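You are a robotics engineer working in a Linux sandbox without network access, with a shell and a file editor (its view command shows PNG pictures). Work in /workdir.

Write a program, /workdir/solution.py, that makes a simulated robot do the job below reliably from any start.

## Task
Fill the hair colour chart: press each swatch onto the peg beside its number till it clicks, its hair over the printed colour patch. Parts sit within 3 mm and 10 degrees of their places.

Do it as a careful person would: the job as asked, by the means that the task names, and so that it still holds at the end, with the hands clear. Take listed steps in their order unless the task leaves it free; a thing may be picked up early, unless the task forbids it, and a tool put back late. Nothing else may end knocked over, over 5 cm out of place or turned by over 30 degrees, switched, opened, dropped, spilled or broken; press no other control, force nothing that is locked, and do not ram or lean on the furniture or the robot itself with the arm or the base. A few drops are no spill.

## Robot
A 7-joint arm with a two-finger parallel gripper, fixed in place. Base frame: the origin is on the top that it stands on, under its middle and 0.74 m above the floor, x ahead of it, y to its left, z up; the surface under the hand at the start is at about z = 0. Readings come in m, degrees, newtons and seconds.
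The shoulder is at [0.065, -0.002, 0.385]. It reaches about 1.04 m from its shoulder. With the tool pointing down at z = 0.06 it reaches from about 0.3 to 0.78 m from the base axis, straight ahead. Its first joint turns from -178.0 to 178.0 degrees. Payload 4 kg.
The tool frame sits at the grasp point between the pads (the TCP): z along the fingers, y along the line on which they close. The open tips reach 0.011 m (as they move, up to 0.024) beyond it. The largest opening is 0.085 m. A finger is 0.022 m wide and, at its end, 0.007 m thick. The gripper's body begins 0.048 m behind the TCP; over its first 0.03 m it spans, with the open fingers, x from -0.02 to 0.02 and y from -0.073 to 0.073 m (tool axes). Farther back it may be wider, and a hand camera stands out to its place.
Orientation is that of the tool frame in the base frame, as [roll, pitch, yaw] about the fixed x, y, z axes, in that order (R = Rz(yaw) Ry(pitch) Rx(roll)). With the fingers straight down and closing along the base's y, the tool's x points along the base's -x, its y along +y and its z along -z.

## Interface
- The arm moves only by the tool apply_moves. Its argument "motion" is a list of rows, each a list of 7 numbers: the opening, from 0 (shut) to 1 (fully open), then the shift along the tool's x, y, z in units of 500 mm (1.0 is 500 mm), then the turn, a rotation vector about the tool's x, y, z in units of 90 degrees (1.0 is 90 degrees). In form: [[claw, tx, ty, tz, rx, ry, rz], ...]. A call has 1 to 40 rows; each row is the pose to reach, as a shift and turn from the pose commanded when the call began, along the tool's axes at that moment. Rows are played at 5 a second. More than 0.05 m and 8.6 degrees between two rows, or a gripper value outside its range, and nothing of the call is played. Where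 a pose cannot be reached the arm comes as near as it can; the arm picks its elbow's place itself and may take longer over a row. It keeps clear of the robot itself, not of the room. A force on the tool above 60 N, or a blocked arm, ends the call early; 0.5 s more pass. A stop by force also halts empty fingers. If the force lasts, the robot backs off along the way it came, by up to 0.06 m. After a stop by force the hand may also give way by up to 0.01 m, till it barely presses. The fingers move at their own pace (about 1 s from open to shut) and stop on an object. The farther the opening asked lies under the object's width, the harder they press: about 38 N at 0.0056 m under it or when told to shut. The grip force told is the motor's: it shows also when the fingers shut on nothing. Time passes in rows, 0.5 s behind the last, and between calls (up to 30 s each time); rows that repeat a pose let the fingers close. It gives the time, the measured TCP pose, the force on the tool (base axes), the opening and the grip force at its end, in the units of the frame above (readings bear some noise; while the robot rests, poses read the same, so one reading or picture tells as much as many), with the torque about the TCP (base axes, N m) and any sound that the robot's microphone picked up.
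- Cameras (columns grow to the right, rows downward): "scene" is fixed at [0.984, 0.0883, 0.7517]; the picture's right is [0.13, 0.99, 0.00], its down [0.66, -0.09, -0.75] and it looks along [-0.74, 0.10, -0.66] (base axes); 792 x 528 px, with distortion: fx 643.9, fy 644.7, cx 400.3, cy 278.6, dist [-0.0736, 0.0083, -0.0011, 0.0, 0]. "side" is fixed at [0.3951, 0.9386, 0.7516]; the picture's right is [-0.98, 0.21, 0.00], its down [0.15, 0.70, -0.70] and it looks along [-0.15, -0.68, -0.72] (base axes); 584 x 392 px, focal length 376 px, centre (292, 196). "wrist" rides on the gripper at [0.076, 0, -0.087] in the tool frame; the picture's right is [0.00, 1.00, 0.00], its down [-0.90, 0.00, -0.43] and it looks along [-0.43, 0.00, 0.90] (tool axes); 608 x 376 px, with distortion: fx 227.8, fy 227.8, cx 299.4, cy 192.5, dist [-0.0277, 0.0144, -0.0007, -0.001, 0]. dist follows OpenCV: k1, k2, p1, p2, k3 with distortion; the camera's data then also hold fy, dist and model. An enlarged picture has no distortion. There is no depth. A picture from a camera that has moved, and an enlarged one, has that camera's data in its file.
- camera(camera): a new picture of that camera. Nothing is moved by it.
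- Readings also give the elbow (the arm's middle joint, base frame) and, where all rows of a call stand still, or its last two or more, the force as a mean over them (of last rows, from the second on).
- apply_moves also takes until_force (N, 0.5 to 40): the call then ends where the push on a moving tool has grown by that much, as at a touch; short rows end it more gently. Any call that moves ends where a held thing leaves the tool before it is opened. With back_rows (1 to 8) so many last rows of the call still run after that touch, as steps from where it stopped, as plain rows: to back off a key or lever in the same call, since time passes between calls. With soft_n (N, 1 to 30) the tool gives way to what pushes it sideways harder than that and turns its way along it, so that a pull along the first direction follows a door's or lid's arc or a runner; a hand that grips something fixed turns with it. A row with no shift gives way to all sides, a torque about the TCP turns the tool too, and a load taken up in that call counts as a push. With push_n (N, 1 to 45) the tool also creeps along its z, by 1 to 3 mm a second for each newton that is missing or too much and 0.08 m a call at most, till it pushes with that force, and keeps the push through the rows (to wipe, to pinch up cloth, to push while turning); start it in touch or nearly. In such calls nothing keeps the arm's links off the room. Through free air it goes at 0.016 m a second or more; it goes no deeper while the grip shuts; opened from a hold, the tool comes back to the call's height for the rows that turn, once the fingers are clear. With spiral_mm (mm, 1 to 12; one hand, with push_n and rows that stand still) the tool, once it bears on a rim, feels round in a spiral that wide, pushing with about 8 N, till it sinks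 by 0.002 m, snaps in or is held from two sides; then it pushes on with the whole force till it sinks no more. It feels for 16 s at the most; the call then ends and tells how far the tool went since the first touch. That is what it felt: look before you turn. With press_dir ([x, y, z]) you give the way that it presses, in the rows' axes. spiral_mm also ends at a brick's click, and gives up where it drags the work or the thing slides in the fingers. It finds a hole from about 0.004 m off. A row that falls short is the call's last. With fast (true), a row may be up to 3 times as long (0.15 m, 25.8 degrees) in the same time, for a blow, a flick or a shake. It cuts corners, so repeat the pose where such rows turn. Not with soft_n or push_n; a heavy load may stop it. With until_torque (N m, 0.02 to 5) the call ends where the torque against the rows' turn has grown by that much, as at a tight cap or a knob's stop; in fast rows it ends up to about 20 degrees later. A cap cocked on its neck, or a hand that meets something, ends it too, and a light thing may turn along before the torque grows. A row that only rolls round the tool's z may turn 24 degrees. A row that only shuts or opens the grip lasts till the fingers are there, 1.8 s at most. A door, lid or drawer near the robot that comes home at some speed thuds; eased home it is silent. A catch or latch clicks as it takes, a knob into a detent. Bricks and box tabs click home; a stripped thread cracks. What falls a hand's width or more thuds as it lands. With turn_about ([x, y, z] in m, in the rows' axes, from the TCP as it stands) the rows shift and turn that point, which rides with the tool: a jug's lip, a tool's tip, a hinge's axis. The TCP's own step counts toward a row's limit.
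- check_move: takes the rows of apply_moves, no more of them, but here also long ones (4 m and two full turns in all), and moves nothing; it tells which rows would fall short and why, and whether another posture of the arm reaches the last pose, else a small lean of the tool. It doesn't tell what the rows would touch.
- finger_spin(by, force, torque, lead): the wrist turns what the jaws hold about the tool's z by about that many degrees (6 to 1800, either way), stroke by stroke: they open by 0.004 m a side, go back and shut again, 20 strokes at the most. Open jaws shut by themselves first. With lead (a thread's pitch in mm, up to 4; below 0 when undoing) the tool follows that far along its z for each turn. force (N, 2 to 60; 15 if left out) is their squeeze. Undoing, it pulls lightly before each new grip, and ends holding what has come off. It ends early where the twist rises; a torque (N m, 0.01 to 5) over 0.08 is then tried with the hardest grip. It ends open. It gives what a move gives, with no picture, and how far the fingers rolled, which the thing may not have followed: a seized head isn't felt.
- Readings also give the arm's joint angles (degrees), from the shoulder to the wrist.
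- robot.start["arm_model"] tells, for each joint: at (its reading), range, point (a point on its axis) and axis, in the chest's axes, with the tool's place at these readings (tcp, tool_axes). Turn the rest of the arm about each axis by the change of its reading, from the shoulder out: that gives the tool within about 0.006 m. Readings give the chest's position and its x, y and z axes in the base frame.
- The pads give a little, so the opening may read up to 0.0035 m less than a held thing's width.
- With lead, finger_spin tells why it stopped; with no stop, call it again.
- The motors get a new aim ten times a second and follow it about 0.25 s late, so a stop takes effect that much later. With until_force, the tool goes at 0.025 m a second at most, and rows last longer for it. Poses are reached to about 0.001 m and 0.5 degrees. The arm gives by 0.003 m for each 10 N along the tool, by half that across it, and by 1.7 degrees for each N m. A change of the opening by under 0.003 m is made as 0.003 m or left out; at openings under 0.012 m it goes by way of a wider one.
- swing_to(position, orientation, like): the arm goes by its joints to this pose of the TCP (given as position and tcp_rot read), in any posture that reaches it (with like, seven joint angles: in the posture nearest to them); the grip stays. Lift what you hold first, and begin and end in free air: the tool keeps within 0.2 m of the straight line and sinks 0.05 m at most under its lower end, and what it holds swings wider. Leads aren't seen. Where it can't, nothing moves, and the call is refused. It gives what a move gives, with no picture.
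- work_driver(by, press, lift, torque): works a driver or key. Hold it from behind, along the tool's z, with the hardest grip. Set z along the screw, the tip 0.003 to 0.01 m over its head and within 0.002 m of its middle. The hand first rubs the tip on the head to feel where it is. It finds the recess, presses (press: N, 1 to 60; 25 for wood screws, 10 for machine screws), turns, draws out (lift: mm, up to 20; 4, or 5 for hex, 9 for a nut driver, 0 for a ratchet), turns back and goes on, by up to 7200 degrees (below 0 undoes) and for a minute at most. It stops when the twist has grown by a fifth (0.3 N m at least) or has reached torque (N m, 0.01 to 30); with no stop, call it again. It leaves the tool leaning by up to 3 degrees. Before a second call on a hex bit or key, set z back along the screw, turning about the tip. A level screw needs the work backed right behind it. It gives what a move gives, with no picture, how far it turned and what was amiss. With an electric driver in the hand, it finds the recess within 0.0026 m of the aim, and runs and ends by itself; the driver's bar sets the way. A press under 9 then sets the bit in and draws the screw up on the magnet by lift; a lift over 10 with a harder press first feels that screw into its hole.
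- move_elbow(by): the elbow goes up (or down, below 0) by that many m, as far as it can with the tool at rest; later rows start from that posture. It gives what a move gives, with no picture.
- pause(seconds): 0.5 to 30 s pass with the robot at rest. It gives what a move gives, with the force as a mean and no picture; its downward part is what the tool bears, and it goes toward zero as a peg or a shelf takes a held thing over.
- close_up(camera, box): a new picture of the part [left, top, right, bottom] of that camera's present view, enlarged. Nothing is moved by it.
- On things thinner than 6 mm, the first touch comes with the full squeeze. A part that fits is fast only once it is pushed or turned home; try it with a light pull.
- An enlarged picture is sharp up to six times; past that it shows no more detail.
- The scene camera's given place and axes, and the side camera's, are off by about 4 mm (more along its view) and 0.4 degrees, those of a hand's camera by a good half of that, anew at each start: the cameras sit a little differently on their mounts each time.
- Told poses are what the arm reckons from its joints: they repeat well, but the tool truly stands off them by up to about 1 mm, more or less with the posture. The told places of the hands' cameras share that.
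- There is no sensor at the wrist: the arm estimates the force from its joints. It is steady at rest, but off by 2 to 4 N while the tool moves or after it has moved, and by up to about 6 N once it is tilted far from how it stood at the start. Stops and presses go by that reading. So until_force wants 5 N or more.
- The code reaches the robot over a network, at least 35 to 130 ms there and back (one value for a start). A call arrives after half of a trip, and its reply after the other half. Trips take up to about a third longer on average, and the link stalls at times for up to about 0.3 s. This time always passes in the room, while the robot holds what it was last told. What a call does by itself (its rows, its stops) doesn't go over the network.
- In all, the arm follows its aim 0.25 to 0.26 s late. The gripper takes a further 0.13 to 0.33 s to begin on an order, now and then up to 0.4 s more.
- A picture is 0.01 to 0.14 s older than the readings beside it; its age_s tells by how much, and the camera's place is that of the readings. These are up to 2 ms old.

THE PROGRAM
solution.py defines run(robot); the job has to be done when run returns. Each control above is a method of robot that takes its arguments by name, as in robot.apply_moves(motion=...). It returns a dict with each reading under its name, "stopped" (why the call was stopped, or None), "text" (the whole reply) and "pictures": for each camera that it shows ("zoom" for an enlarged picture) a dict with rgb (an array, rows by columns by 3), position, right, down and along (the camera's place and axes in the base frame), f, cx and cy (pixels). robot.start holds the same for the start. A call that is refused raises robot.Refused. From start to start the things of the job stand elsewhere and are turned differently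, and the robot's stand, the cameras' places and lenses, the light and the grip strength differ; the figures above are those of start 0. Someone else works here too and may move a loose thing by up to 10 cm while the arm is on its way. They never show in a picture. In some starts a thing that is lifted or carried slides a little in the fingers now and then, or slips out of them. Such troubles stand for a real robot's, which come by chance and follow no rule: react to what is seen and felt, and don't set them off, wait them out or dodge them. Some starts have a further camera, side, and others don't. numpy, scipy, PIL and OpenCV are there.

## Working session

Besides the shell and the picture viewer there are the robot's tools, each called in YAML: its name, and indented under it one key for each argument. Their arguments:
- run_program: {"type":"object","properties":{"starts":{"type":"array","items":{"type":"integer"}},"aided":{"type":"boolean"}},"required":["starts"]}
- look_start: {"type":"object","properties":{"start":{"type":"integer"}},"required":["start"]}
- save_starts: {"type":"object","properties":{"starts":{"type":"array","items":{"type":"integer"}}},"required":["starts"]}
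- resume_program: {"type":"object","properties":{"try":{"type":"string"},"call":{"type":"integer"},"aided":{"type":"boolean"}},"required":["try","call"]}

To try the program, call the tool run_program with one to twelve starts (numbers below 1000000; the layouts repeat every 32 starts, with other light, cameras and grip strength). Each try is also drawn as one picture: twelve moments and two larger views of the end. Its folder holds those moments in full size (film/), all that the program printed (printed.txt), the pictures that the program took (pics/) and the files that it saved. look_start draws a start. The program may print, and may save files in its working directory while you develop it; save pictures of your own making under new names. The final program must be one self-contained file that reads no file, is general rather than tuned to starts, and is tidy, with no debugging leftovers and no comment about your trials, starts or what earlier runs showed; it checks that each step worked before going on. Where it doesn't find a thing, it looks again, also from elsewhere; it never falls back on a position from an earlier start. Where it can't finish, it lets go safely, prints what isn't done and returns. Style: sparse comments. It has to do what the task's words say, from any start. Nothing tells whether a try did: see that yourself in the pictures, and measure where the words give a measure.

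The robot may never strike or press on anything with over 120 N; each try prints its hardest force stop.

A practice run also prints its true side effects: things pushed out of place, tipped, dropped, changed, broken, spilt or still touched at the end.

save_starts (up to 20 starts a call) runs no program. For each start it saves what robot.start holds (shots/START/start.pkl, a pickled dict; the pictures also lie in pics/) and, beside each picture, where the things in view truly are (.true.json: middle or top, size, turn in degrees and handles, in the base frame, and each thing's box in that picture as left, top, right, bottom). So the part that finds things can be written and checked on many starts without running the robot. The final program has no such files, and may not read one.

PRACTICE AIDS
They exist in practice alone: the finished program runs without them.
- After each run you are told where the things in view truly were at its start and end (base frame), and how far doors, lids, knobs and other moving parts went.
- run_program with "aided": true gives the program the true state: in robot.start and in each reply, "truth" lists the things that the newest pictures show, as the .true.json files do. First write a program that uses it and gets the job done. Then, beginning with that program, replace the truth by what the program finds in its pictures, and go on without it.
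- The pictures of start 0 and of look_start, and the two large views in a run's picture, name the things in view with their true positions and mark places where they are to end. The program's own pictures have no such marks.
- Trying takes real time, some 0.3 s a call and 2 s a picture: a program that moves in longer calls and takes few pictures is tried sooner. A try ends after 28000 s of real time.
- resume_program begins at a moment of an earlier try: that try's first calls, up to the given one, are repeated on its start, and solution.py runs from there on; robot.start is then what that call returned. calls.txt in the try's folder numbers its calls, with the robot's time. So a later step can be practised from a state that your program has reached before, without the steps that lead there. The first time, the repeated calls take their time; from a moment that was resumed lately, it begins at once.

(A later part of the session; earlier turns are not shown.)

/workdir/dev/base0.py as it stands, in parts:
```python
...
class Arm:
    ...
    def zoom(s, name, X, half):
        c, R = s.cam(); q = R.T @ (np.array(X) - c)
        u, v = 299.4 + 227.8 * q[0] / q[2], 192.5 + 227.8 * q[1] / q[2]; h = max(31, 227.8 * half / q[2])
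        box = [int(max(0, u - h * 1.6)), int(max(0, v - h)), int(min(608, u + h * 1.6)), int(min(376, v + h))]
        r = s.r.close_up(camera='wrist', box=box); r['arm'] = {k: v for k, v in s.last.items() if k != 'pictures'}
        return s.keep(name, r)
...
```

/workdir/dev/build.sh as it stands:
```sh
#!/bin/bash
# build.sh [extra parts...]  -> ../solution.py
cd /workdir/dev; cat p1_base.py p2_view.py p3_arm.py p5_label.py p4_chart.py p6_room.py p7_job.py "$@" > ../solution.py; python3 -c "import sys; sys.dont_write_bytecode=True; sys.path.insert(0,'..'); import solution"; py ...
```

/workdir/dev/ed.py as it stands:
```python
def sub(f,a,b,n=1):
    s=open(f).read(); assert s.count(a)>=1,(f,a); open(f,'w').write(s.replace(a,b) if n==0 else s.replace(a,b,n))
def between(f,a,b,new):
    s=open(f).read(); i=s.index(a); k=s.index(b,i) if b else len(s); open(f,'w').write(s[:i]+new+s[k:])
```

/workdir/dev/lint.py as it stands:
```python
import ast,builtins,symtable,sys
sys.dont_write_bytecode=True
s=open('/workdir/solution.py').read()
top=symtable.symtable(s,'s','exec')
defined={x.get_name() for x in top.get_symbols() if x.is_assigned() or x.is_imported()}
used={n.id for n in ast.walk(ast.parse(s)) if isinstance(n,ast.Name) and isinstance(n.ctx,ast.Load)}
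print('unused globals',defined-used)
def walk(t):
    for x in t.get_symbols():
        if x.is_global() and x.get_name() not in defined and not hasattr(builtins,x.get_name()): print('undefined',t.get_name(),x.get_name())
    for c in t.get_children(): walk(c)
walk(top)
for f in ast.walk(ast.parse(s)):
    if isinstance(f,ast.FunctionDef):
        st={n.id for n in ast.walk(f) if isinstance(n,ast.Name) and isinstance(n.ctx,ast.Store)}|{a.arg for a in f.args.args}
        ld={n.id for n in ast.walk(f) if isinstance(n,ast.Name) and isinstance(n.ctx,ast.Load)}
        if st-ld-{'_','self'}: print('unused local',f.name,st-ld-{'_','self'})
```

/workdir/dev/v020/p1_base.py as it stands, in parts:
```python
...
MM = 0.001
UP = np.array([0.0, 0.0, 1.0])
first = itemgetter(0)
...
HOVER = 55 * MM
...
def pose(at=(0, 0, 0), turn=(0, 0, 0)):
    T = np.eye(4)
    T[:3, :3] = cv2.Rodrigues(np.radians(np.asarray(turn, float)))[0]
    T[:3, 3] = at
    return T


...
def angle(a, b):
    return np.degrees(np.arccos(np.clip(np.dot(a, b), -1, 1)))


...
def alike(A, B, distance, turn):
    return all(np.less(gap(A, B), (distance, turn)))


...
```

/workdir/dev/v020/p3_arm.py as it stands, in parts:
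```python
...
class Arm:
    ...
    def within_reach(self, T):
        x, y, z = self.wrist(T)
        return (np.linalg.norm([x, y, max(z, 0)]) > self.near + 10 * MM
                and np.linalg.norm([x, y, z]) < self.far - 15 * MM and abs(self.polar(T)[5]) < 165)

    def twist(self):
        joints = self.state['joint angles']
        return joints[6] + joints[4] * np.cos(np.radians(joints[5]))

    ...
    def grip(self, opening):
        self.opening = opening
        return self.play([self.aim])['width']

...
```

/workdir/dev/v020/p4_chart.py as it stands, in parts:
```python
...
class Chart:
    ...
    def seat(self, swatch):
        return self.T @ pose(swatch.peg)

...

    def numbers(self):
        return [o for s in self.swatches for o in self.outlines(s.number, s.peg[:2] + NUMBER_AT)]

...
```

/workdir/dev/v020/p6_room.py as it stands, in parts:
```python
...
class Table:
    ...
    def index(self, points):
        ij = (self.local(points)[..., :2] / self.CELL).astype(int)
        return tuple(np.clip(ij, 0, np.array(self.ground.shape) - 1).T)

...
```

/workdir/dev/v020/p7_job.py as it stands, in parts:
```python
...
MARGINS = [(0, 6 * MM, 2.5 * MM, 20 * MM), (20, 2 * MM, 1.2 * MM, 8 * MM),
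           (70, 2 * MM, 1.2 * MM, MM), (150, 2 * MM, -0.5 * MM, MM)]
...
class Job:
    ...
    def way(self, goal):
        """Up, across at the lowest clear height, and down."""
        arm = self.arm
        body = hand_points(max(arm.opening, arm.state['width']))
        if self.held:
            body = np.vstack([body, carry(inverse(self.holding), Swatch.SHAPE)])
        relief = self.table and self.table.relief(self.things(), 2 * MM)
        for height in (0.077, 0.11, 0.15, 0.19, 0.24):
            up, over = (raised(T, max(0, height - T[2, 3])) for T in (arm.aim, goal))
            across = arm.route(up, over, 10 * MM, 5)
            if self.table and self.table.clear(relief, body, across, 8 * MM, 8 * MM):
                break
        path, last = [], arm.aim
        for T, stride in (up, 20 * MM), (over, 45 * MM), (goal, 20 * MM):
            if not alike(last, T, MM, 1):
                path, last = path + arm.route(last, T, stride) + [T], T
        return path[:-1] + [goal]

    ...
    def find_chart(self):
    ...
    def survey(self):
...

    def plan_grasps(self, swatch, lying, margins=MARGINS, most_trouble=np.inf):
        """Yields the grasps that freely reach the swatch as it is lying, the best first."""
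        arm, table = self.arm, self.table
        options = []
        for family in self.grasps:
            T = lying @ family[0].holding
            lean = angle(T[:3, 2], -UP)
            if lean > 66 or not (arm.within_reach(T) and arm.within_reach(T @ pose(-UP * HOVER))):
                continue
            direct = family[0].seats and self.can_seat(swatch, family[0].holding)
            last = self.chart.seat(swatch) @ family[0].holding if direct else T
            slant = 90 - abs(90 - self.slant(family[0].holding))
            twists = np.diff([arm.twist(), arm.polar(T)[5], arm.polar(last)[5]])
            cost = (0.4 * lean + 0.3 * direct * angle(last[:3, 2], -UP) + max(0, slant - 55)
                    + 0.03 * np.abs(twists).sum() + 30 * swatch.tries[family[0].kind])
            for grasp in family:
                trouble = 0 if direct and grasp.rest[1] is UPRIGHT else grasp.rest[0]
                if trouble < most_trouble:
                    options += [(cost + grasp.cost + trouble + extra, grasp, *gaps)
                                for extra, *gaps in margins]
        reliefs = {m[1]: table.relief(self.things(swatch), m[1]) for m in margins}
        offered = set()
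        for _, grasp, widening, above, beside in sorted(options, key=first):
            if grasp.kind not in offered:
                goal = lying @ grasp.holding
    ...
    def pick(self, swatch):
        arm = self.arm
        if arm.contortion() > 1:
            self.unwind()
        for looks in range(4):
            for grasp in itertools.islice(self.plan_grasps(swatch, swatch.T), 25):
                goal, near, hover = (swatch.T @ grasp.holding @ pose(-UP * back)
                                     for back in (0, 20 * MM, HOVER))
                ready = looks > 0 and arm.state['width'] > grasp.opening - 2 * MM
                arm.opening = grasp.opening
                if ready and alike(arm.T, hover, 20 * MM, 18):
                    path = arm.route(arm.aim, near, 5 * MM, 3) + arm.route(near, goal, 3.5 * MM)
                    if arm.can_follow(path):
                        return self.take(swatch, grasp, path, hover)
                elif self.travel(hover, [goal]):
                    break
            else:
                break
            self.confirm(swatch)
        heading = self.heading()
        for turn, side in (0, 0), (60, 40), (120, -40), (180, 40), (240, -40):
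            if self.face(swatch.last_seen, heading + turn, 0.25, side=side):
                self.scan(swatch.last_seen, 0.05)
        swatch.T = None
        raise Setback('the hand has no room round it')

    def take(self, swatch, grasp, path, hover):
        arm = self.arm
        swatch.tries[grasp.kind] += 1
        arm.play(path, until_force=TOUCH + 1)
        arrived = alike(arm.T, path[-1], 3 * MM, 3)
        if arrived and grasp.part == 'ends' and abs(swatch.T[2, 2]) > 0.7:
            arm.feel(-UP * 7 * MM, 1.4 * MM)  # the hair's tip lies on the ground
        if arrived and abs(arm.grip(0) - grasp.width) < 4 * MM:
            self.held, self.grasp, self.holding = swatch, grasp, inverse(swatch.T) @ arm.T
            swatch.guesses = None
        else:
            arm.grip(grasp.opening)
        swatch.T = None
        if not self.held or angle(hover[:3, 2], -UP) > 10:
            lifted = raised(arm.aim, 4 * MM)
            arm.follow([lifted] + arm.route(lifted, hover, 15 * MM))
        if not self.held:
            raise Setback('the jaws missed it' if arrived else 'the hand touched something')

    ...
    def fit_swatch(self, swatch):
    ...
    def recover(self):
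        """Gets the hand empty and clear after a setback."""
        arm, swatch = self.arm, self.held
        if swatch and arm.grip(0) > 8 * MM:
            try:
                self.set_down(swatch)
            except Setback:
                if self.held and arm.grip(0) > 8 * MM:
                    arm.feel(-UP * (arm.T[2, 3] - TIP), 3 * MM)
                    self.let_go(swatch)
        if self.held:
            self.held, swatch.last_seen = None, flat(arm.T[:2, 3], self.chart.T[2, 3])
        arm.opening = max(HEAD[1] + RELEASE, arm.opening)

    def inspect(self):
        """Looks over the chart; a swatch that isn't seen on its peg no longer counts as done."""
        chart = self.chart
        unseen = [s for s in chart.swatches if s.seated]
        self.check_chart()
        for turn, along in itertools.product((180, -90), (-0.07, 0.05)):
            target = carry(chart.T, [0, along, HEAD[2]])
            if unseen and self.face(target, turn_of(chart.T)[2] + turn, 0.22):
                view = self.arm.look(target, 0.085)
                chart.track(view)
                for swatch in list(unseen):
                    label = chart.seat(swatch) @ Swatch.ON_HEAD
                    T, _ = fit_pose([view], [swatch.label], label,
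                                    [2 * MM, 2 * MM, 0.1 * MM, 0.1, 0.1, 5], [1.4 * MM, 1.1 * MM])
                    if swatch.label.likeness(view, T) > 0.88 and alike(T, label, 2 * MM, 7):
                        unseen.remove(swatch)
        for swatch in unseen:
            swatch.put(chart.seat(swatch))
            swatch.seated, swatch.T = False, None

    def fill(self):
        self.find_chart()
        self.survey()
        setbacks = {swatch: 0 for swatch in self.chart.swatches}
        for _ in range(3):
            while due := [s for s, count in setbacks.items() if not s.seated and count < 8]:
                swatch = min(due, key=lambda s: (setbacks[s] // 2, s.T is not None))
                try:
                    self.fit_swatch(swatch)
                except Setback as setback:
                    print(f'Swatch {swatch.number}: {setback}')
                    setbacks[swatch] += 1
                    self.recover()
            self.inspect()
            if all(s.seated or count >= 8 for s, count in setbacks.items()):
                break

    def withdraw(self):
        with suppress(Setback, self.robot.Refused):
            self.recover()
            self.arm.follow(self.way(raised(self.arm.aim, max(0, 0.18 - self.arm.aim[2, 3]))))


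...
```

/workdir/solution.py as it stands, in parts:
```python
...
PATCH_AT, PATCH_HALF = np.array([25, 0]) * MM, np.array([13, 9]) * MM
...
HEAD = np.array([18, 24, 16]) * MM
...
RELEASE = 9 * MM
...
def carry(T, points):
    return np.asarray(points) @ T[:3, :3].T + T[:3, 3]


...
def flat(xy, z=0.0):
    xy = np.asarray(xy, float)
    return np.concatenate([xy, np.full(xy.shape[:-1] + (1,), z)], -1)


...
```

View /workdir/v/m.png

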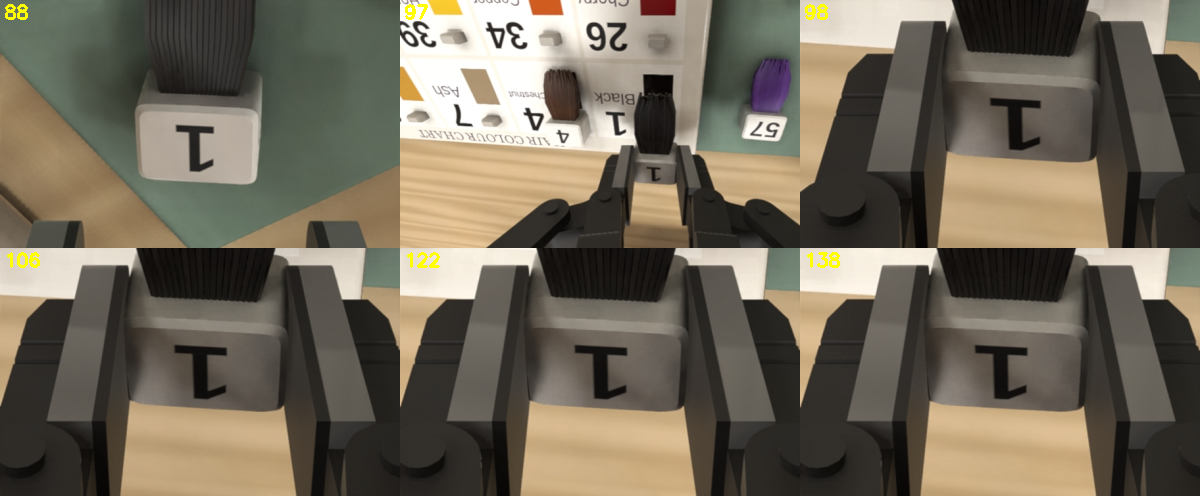

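```bash
cd /workdir/dev; python3 lz.py 020_start112 60 700 190 -110 130; echo; echo; python3 lz.py 020_start114 60 800 440 0 75
```

```text
245 583 [305 -85 125] [193 -78] | 246 1353 [306 -84 125] [194 -77] | 249 886 [ 291 -139  223] [185 -82] | 253 786 [ 278 -203  199] [185 -85] | 260 785 [  46 -149  211] [166 -82] | 266 790 [207  70 209] [177 -67] | 272 780 [ 302 -181  198] [185 -86] | 276 504 [ 210 -132  199] [179 -83] | 283 886 [ 218 -146  245] [179 -83] | 287 790 [ 170 -264  176] [176 -95] | 291 780 [295  23 205] [186 -70] | 295 786 [338 -68 199] [187 -75] | 302 781 [  45 -150  210] [166 -82] | 306 599 [ 220 -175  180] [ 248 -116] | 307 1356 [ 220 -175  180] [ 249 -116] | 353 619 [237 -89 172] [ 212 -179] | 354 1369 [237 -89 172] [ 212 -179] | 358 599 [ 192 -293  156] [ 212 -190] | 359 1355 [ 192 -293  156] [ 213 -189] | 363 616 [237 -89 171] [ 212 -179] | 364 1369 [237 -89 171] [ 212 -179] | 369 599 [ 191 -292  155] [ 212 -190] | 370 1369 [ 191 -292  155] [ 213 -190] | 373 892 [ 239 -244  259] [ 214 -187] | 377 1162 [ 122 -356  332] [ 212 -188] | 381 785 [ 219 -134  263] [ 213 -183] | 385 786 [338 -81 206] [ 215 -179] | 392 781 [ 105 -299  212] [ 207 -188] | 396 506 [ 186 -173  215] [ 210 -183] | 402 613 [238 -92 172] [ 212 -179] | 403 1361 [238 -93 172] [ 212 -179] | 408 599 [ 190 -293  155] [ 212 -189] | 409 1361 [ 191 -293  155] [ 212 -189] | 413 610 [236 -93 171] [ 212 -179] | 414 1361 [236 -93 171] [ 212 -179] | 418 602 [ 191 -293  156] [ 212 -190] | 419 1356 [ 191 -293  156] [ 212 -189] | 422 886 [ 240 -243  258] [ 213 -187] | 426 786 [ 238 -344  206] [ 214 -189] | 430 781 [ 218 -133  263] [ 212 -182] | 434 786 [337 -81 207] [ 214 -179] | 441 781 [ 121 -320  206] [ 207 -188] | 446 589 [351   5 143] [238   9] | 447 1361 [351   5 144] [238  11] | 492 597 [264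 -76 170] [ 315 -143] | 493 1361 [264 -76 170] [ 316 -143] | 542 505 [ 184 -185  214] [ 210 -184] | 549 599 [ 191 -293  156] [ 212 -190] | 550 1361 [ 191 -293  156] [ 212 -190] | 554 613 [237 -93 171] [ 212 -179] | 555 1355 [237 -93 171] [ 212 -179] | 559 604 [ 190 -292  156] [ 212 -189] | 560 1363 [ 190 -292  156] [ 212 -190] | 564 610 [236 -93 171] [ 212 -179] | 565 1361 [236 -93 171] [ 212 -179] | 568 892 [ 206 -149  266] [ 211 -181] | 572 788 [236 -22 207] [ 211 -178] | 578 969 [ 231 -277  313] [ 211 -186] | 582 790 [  96 -284  214] [ 208 -189] | 586 781 [340 -82 207] [ 216 -182] | 590 504 [ 251 -222  210] [ 214 -186] | 594 599 [ 191 -293  155] [ 211 -190] | 595 1363 [ 191 -293  155] [ 212 -190] | 621 586 [305 -87 125] [193 -78] | 622 1361 [305 -87 125] [194 -77] | 

136 591 [530 -55 168] [463 -22] | 137 1363 [530 -55 168] [463 -22] | 148 504 [492 -35 221] [476 -15] | 153 597 [537 -94 159] [462 -35] | 499 505 [450  17 221] [425  15] | 503 594 [467  -5 174] [389 -20] | 647 630 [352 174 184] [483 -39] | 652 630 [314 -80 279] [482 -60] | 664 630 [544 210 184] [500 -34] | 669 628 [ 211 -167  114] [467 -68] | 674 628 [327  10 279] [490 -55] | 
```

```bash
cd /workdir/dev; python3 lz.py 020_start114 150 215; echo; echo; python3 lz.py 020_start114 495 760;  python3 lz.py 020_start114 - 136 137 148 153 499 503
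```

```text
153 597 [537 -94 159] [462 -35] | 167 607 [521  74 158] [519 -24] | 183 618 [521 -59  88] [519  72] | 184 1353 [521 -59  89] [521  71] | 200 589 [519 -80 166] [519 -14] | 201 1361 [519 -80 166] [519 -11] | 212 597 [540 599 164] [453 574] | 213 1355 [541 599 164] [453 574] | 

499 505 [450  17 221] [425  15] | 503 594 [467  -5 174] [389 -20] | 516 607 [520  74 157] [519 -24] | 531 618 [520 -12  87] [519 118] | 532 1361 [520 -12  87] [519 117] | 546 589 [521  -9 166] [519  58] | 547 1355 [521  -9 166] [520  60] | 555 344 [316 257 162] [389 244] | 556 1229 [316 257 162] [422 258] | 561 1302 [317 256 166] [394 258] | 571 589 [217 533 170] [275 584] | 572 1361 [217 533 170] [275 584] | 580 344 [468 318 162] [395 284] | 581 1229 [468 318 162] [361 315] | 586 1327 [469 318 168] [390 317] | 595 505 [392 215 220] [366 214] | 599 395 [364 256 310] [364 219] | 604 630 [100 286 190] [346 218] | 608 630 [244  75 285] [355 206] | 611 630 [434 -49 190] [368 202] | 614 616 [365 204 218] [364 189] | 627 583 [503 166  70] [516  42] | 628 1353 [503 166  70] [515  40] | 639 506 [548  22 221] [523  28] | 643 395 [530  69 310] [522  33] | 647 630 [352 174 184] [483 -39] | 652 630 [314 -80 279] [482 -60] | 655 629 [ 301 -248  184] [478 -79] | 658 745 [ 554 -242  345] [501 -62] | 661 630 [600 -26 319] [506 -56] | 664 630 [544 210 184] [500 -34] | 669 628 [ 211 -167  114] [467 -68] | 674 628 [327  10 279] [490 -55] | 678 594 [575 -56 168] [506 -58] | 679 1361 [574 -56 168] [508 -58] | 691 604 [520  94 147] [519 -11] | 692 1361 [520  94 147] [519 -11] | 696 602 [519 145  73] [520  23] | 697 1361 [519 145  73] [520  23] | 714 594 [518  95 168] [520  28] | 715 1363 [519  95 167] [520  28] | 721 343 [352 258 162] [278 242] | 722 1229 [353 258 162] [246 257] | 727 1339 [351 258 172] [274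 257] | 737 594 [ 84 426 167] [150 427] | 738 1361 [ 84 426 167] [158 426] | 744 346 [259 197 163] [331 202] | 745 1237 [259 197 163] [365 198] | 750 1314 [259 198 167] [336 198] | 759 330 [388 210 319] [338 210] | 
```

View /workdir/v/m.png

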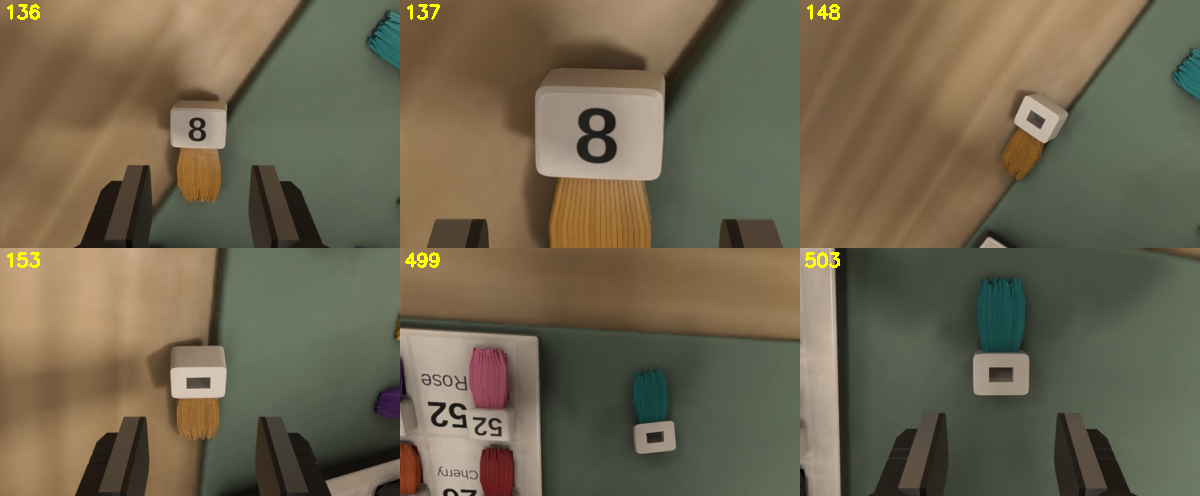

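```bash
cd /workdir/dev; python3 - <<'EOF'
from ed import *
f='p7_job.py'
between(f,"    def plan_grasps","            direct = ",'''    def plan_grasps(self, swatch, lying, margins=MARGINS, most_trouble=np.inf, moving_cost=0):
        """Yields the grasps that freely reach the swatch as it is lying, the best first."""
        arm, table = self.arm, self.table
        options = []
        for family in self.grasps:
            T = lying @ family[0].holding
            hover, lean = T @ pose(-UP * HOVER), angle(T[:3, 2], -UP)
            if lean > 66 or not (arm.within_reach(T) and arm.within_reach(hover)):
                continue
''')
sub(f,"""30 * swatch.tries[family[0].kind])
""","""30 * swatch.tries[family[0].kind]
                    + (0 if arm.is_near(hover) else moving_cost))
""")
sub(f,"""            for grasp in itertools.islice(self.plan_grasps(swatch, swatch.T), 25):
""","""            grasps = self.plan_grasps(swatch, swatch.T, moving_cost=20 * looks ** 2)
            for grasp in itertools.islice(grasps, 25):
""")
sub(f,"if ready and alike(arm.T, hover, 20 * MM, 18):","if ready and arm.is_near(hover):")
sub('p3_arm.py',"    def twist(self):","""    def is_near(self, T):
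        return alike(self.T, T, 20 * MM, 18)

    def twist(self):""")
EOF
./build.sh; python3 lz.py 020_start114 260 400 350 197 45;  python3 lz.py 020_start112 - 353 358 396 
```

```text
1555 ../solution.py
292 347 [256 136 162] [330 160] | 316 340 [424 210 151] [337 200] | 324 343 [424 210 151] [337 201] | 342 345 [410 199 161] [336 201] | 350 349 [404 198 167] [336 200] | 351 1252 [404 198 167] [306 196] | 354 325 [448 198 119] [338 200] | 362 326 [448 199 120] [338 200] | 
```

View /workdir/v/m.png

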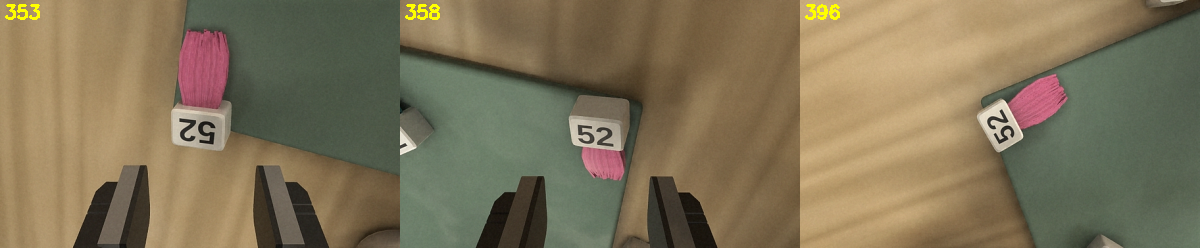

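```bash
cd /workdir/dev; sed -n '318,345p' ../runs/020_start112/calls.txt | awk '{printf "%s:%s ",$1,$4}'; echo; python3 lz.py 020_start114 305 385; python3 lz.py 020_start114 - 317 325 343 351 355 363
```

```text
318:apply_moves 319:close_up 320:close_up 321:check_move 322:apply_moves 323:apply_moves 324:close_up 325:close_up 326:check_move 327:apply_moves 328:apply_moves 329:close_up 330:close_up 331:check_move 332:apply_moves 333:close_up 334:camera 335:check_move 336:apply_moves 337:close_up 338:camera 339:check_move 340:apply_moves 341:close_up 342:camera 343:check_move 344:apply_moves 345:close_up 
308 604 [384 -15 158] [287 -44] | 309 1355 [384 -15 158] [287 -44] | 316 340 [424 210 151] [337 200] | 317 1263 [424 210 151] [292 190] | 324 343 [424 210 151] [337 201] | 325 1264 [424 210 151] [292 191] | 334 591 [235 427 167] [168 426] | 335 1361 [235 427 167] [175 425] | 342 345 [410 199 161] [336 201] | 343 1237 [410 199 161] [303 197] | 350 349 [404 198 167] [336 200] | 351 1252 [404 198 167] [306 196] | 354 325 [448 198 119] [338 200] | 355 1255 [448 198 119] [249 194] | 362 326 [448 199 120] [338 200] | 363 1255 [448 199 120] [249 195] | 373 589 [ 236 -200  143] [267 -94] | 374 1361 [ 236 -201  143] [268 -93] | 382 328 [432 259 138] [337 243] | 383 1219 [432 259 138] [280 255] | 
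```

View /workdir/v/m.png

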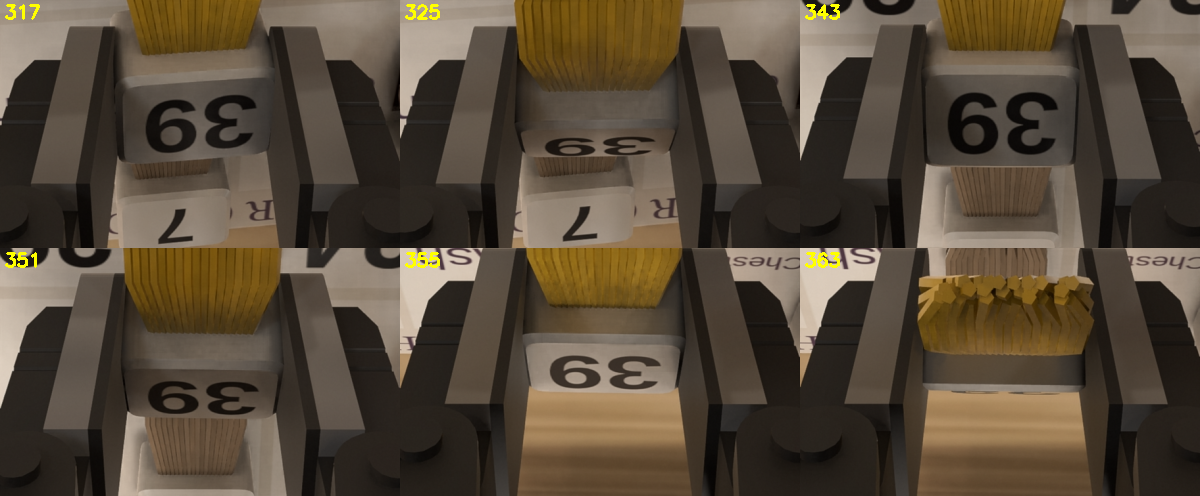

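```bash
cd /workdir/dev; python3 lz.py 020_start117 60 130 363 60 110; echo; python3 lz.py 020_start119 300 420 271 -194 90; echo; python3 lz.py 020_start121 200 290 238 58 90;  python3 lz.py 020_start114 - 316 342 595
```

```text
92 592 [350 127 171] [363  49] | 93 1361 [350 128 171] [363  49] | 102 508 [359  73 215] [363  47] | 107 594 [280 114 181] [299  57] | 108 1355 [280 114 181] [300  58] | 
356 576 [ 280 -256  179] [ 277 -215] | 357 1367 [ 280 -255  179] [ 277 -215] | 366 506 [ 283 -239  210] [ 278 -215] | 373 613 [275 -65 124] [ 273 -199] | 374 1361 [275 -65 124] [ 272 -190] | 379 589 [ 249 -296  162] [ 274 -219] | 380 1363 [ 249 -296  162] [ 274 -219] | 
239 630 [218   6 188] [250  59] | 240 1361 [218   6 188] [249  60] | 249 508 [230  47 211] [251  61] | 253 394 [313  44 295] [254  60] | 258 608 [285 133 112] [182  83] | 259 1355 [285 133 112] [181  82] | 
```

View /workdir/v/m.png

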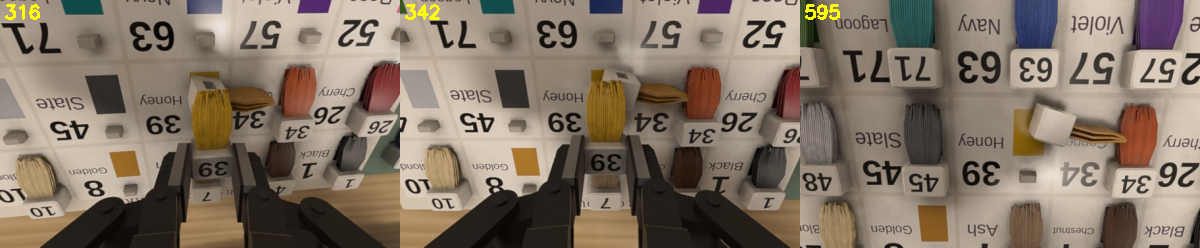

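```bash
cd /workdir/dev; python3 - <<'EOF'
from ed import *
f='p7_job.py'
sub(f,'''        """Gets the hand empty and clear after a setback."""''','''        """Gets the hand empty after a setback; returns the swatch if it has fallen out."""''')
between(f,"        if self.held:\n            self.held, swatch.last_seen","\n    def inspect",'''        fallen, self.held = self.held, None
        if fallen:
            fallen.last_seen = flat(arm.T[:2, 3], self.chart.T[2, 3])
        arm.opening = max(HEAD[1] + RELEASE, arm.opening)
        return fallen
''')
between(f,"    def fill(self):","\n    def withdraw",'''    def fill(self):
        self.find_chart()
        self.survey()
        chart, setbacks, fallen = self.chart, Counter(), None

        def due():
            return sorted((s for s in chart.swatches if not s.seated and setbacks[s] < 8),
                          key=lambda s: (s is not fallen, chart.is_blocked(s), setbacks[s] // 2,
                                         s.T is not None))

        for _ in range(3):
            while swatch := next(iter(due()), None):
                try:
                    self.fit_swatch(swatch)
                except Setback as setback:
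                    print(f'Swatch {swatch.number}: {setback}')
                    setbacks[swatch] += 1
                    fallen = self.recover()
            self.inspect()
            if not due():
                break
''')
sub('p4_chart.py',"    def numbers(self):",'''    def is_blocked(self, swatch):
        """Whether another, loose swatch lies at this one's place."""
        place = carry(self.seat(swatch), flat(PATCH_AT / 2))
        return any(np.linalg.norm(s.last_seen - place) < 55 * MM for s in self.swatches
                   if s is not swatch and not s.seated and s.last_seen is not None)

    def numbers(self):''')
EOF
./build.sh; python3 lint.py; awk 'length>100' ../solution.py; python3 lz.py 020_start119 - 356 357 366; cat z_drop.py
```

```text
1568 ../solution.py
unused globals {'run'}
unused local trace_mat {'seen'}


def _work(self, s):
    for _ in range(4):
        try:
            self.fit_swatch(s); _SUM.append(f'{s.number} OK@{self.arm.state["time"]:.0f}'); break
        except Setback as e:
            print(f'Swatch {s.number}: {e}'); self.recover()
def _fill(self):
    self.find_chart(); self.survey()
    rng = np.random.default_rng(int(abs(self.chart.T[0, 3]) * 1e7)); arm = self.arm
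    for s in self.chart.swatches:
        if s.T is None: _work(self, s)
    for s in rng.permutation(self.chart.swatches):
        if arm.state['time'] > 300: break
        if s.seated or s.T is None: continue
        try:
            self.pick(s)
            goal = raised(self.chart.seat(s) @ self.holding, 28 * MM)
            path = self.way(goal); k = int(rng.integers(2, len(path)))
            arm.follow(path[:k])
            a = rng.uniform(0, 360); T = turned(raised(arm.aim, 0.012), rng.uniform(15, 45) * np.array([np.cos(a), np.sin(a), 0]))
            if arm.within_reach(T) and self.table.clear(self.table.relief(self.things(), 2 * MM), hand_points(0.04), [T], 0.01, 0.02): arm.follow(arm.route(arm.aim, T))
            arm.grip(arm.state['width'] + 0.015); _SUM.append(f'{s.number} dropped@{arm.state["time"]:.0f}')
        except Setback as e: print('DROP FAILED', e); _SUM.append(f'{s.number} {e}'[:50])
        self.recover(); _work(self, s)
Job.fill = _fill
```

View /workdir/v/m.png

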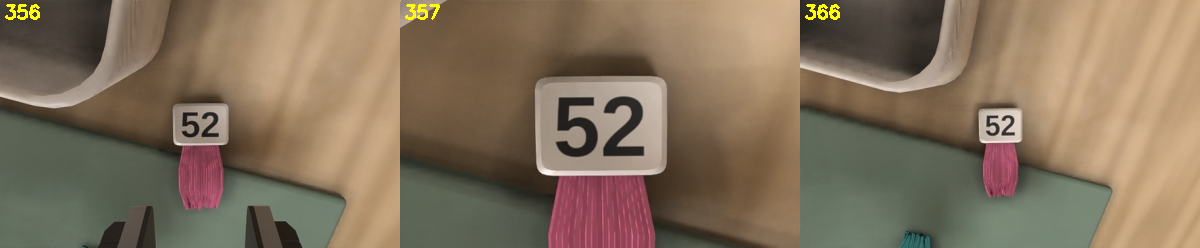

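```bash
cd /workdir/dev; python3 - <<'EOF'
import glob
run='020_start119'
num=lambda p:int(p.split('/')[-1].split('_')[0])
zs=sorted(num(p) for p in glob.glob(f'../runs/{run}/pics/*zoom.png'))
L=[l.split() for l in open(f'../runs/{run}/calls.txt')]
cu=[i for i,l in enumerate(L) if l[3]=='close_up']
print(len(zs),len(cu))
for z in 357,380:
    i=cu[zs.index(z)]; print([(l[0],l[1],l[3]) for l in L[i-3:i+9]])
EOF
```

```text
107 107
[('315', '367.3', 'check_move'), ('316', '372.1', 'apply_moves'), ('317', '372.1', 'close_up'), ('318', '372.3', 'close_up'), ('319', '373.8', 'check_move'), ('320', '377.2', 'apply_moves'), ('321', '378.6', 'apply_moves'), ('322', '379.9', 'apply_moves'), ('323', '381.7', 'apply_moves'), ('324', '381.8', 'check_move'), ('325', '383.1', 'apply_moves'), ('326', '383.2', 'close_up')]
[('336', '402.2', 'apply_moves'), ('337', '405.8', 'apply_moves'), ('338', '405.8', 'close_up'), ('339', '406.1', 'close_up'), ('340', '406.8', 'check_move'), ('341', '410.1', 'apply_moves'), ('342', '411.5', 'apply_moves'), ('343', '413.0', 'apply_moves'), ('344', '413.1', 'check_move'), ('345', '416.7', 'apply_moves'), ('346', '420.3', 'apply_moves'), ('347', '423.6', 'apply_moves')]
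```

```bash
cd /workdir; cat > solution.py <<'EOF'
def run(robot):
    print(robot.start['text'][:700])
    robot.close_up(camera='wrist', box=[200, 200, 400, 324])
    print(robot.pause(seconds=1)['width'])
EOF
```

```text
(no output)
```

resume_program:
  try: "020_start119"
  call: 321

```text
start 119: the program ran to its end; ended at 380 s after 2 calls; force stops 0; side effects: swatch rose lock is still touched; picture: runs/021_start119/film.png
truly, at the start (base frame, m): black hair swatch middle [0.345, -0.175, 0.016], turned 160.0 degrees; chestnut hair swatch middle [0.401, -0.048, 0.014], turned -157.0 degrees; ash hair swatch middle [0.401, 0.481, 0.013], turned -3.0 degrees; golden hair swatch middle [0.336, 0.011, 0.016], turned 95.0 degrees; blonde hair swatch middle [0.402, 0.56, 0.013], turned -9.0 degrees; cherry hair swatch middle [0.291, 0.439, 0.016], turned -148.0 degrees; copper hair swatch middle [0.225, 0.459, 0.016], turned -94.0 degrees; honey hair swatch middle [0.264, -0.048, 0.016], turned -92.0 degrees; slate hair swatch middle [0.23, -0.105, 0.016], turned 80.0 degrees; silver hair swatch middle [0.246, 0.52, 0.016], turned 82.0 degrees; rose hair swatch middle [0.271, -0.194, 0.013], turned -165.0 degrees; violet hair swatch middle [0.245, 0.01, 0.016], turned -63.0 degrees; navy hair swatch middle [0.336, 0.523, 0.016], turned 95.0 degrees; lagoon hair swatch middle [0.309, -0.104, 0.016], turned 4.0 degrees; moss hair swatch middle [0.246, 0.58, 0.016], turned 95.0 degrees; hair colour chart middle [0.295, 0.21, 0.019], turned 90.0 degrees
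truly, at the end (base frame, m): black hair swatch middle [0.241, 0.077, 0.03], turned 90.0 degrees; chestnut hair swatch middle [0.242, 0.137, 0.03], turned 90.0 degrees; ash hair swatch middle [0.242, 0.197, 0.03], turned 91.0 degrees; golden hair swatch middle [0.242, 0.257, 0.03], turned 90.0 degrees; blonde hair swatch middle [0.242, 0.317, 0.03], turned 90.0 degrees; cherry hair swatch middle [0.299, 0.077, 0.03], turned 90.0 degrees; copper hair swatch middle [0.3, 0.137, 0.03], turned 90.0 degrees; honey hair swatch middle [0.3, 0.197, 0.03], turned 90.0 degrees; slate hair swatch middle [0.3, 0.257, 0.03], turned 90.0 degrees; silver hair swatch middle [0.3, 0.317, 0.03], turned 90.0 degrees; rose hair swatch middle [0.271, -0.194, 0.013], turned -165.0 degrees; violet hair swatch middle [0.245, 0.01, 0.016], turned -63.0 degrees; navy hair swatch middle [0.336, 0.523, 0.016], turned 95.0 degrees; lagoon hair swatch middle [0.309, -0.104, 0.016], turned 4.0 degrees; moss hair swatch middle [0.246, 0.58, 0.016], turned 95.0 degrees; staff t-shirt middle [0.444, -0.338, 0.05], its own corners (two of the hem, then the upper outer ends) [[0.401, -0.438, 0.006], [0.419, -0.405, 0.005], [0.484, -0.435, 0.035], [0.469, -0.435, 0.008]], the middle of its top edge [0.466, -0.28, 0.082], 12% lying open
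time: 378.6
position: [0.2695, -0.1939, 0.0331]
tcp_rot: [-177.3, -3.6, -74.8]
ft_force: [-0.5, 0.2, 0.5]
mean force: [-0.43, 0.29, 0.41]
ft_torque: [0.21, -0.32, 0.24]
width: 0.0241
gripper_force: 50.5
joint angles: [-9.8, 62.0, 47.1, 142.3, -112.4, 44.1, 77.8]
elbow: [0.427, -0.0709, 0.578]
joints allow a turn about the tool's z of: [320.0, -110.0]
chest position: [-0.0001, -0.0001, 0.3849]
chest axes: [[1.0, 0.0, 0.0], [0.0, 1.0, 0.0], [0.0, 0.0, 1.0]]
0.0241
```

```bash
cd /workdir/dev; ./build.sh; ls ../runs | tail -2; ls ../runs/$(ls ../runs | tail -1)/pics | tail
```

```text
1568 ../solution.py
020_start126
021_start119
364_zoom.json
364_zoom.png
```

```bash
cd /workdir/dev; python3 - <<'EOF'
from ed import *
sub('p7_job.py',"if arrived and abs(arm.grip(0) - grasp.width) < 4 * MM:","if arrived and -4 * MM < arm.grip(0) - grasp.width < 5 * MM:")
EOF
./build.sh; python3 lint.py; mkdir -p v022; cp p[1-7]*.py ../solution.py v022/
```

```text
1568 ../solution.py
unused globals {'run'}
unused local trace_mat {'seen'}
```

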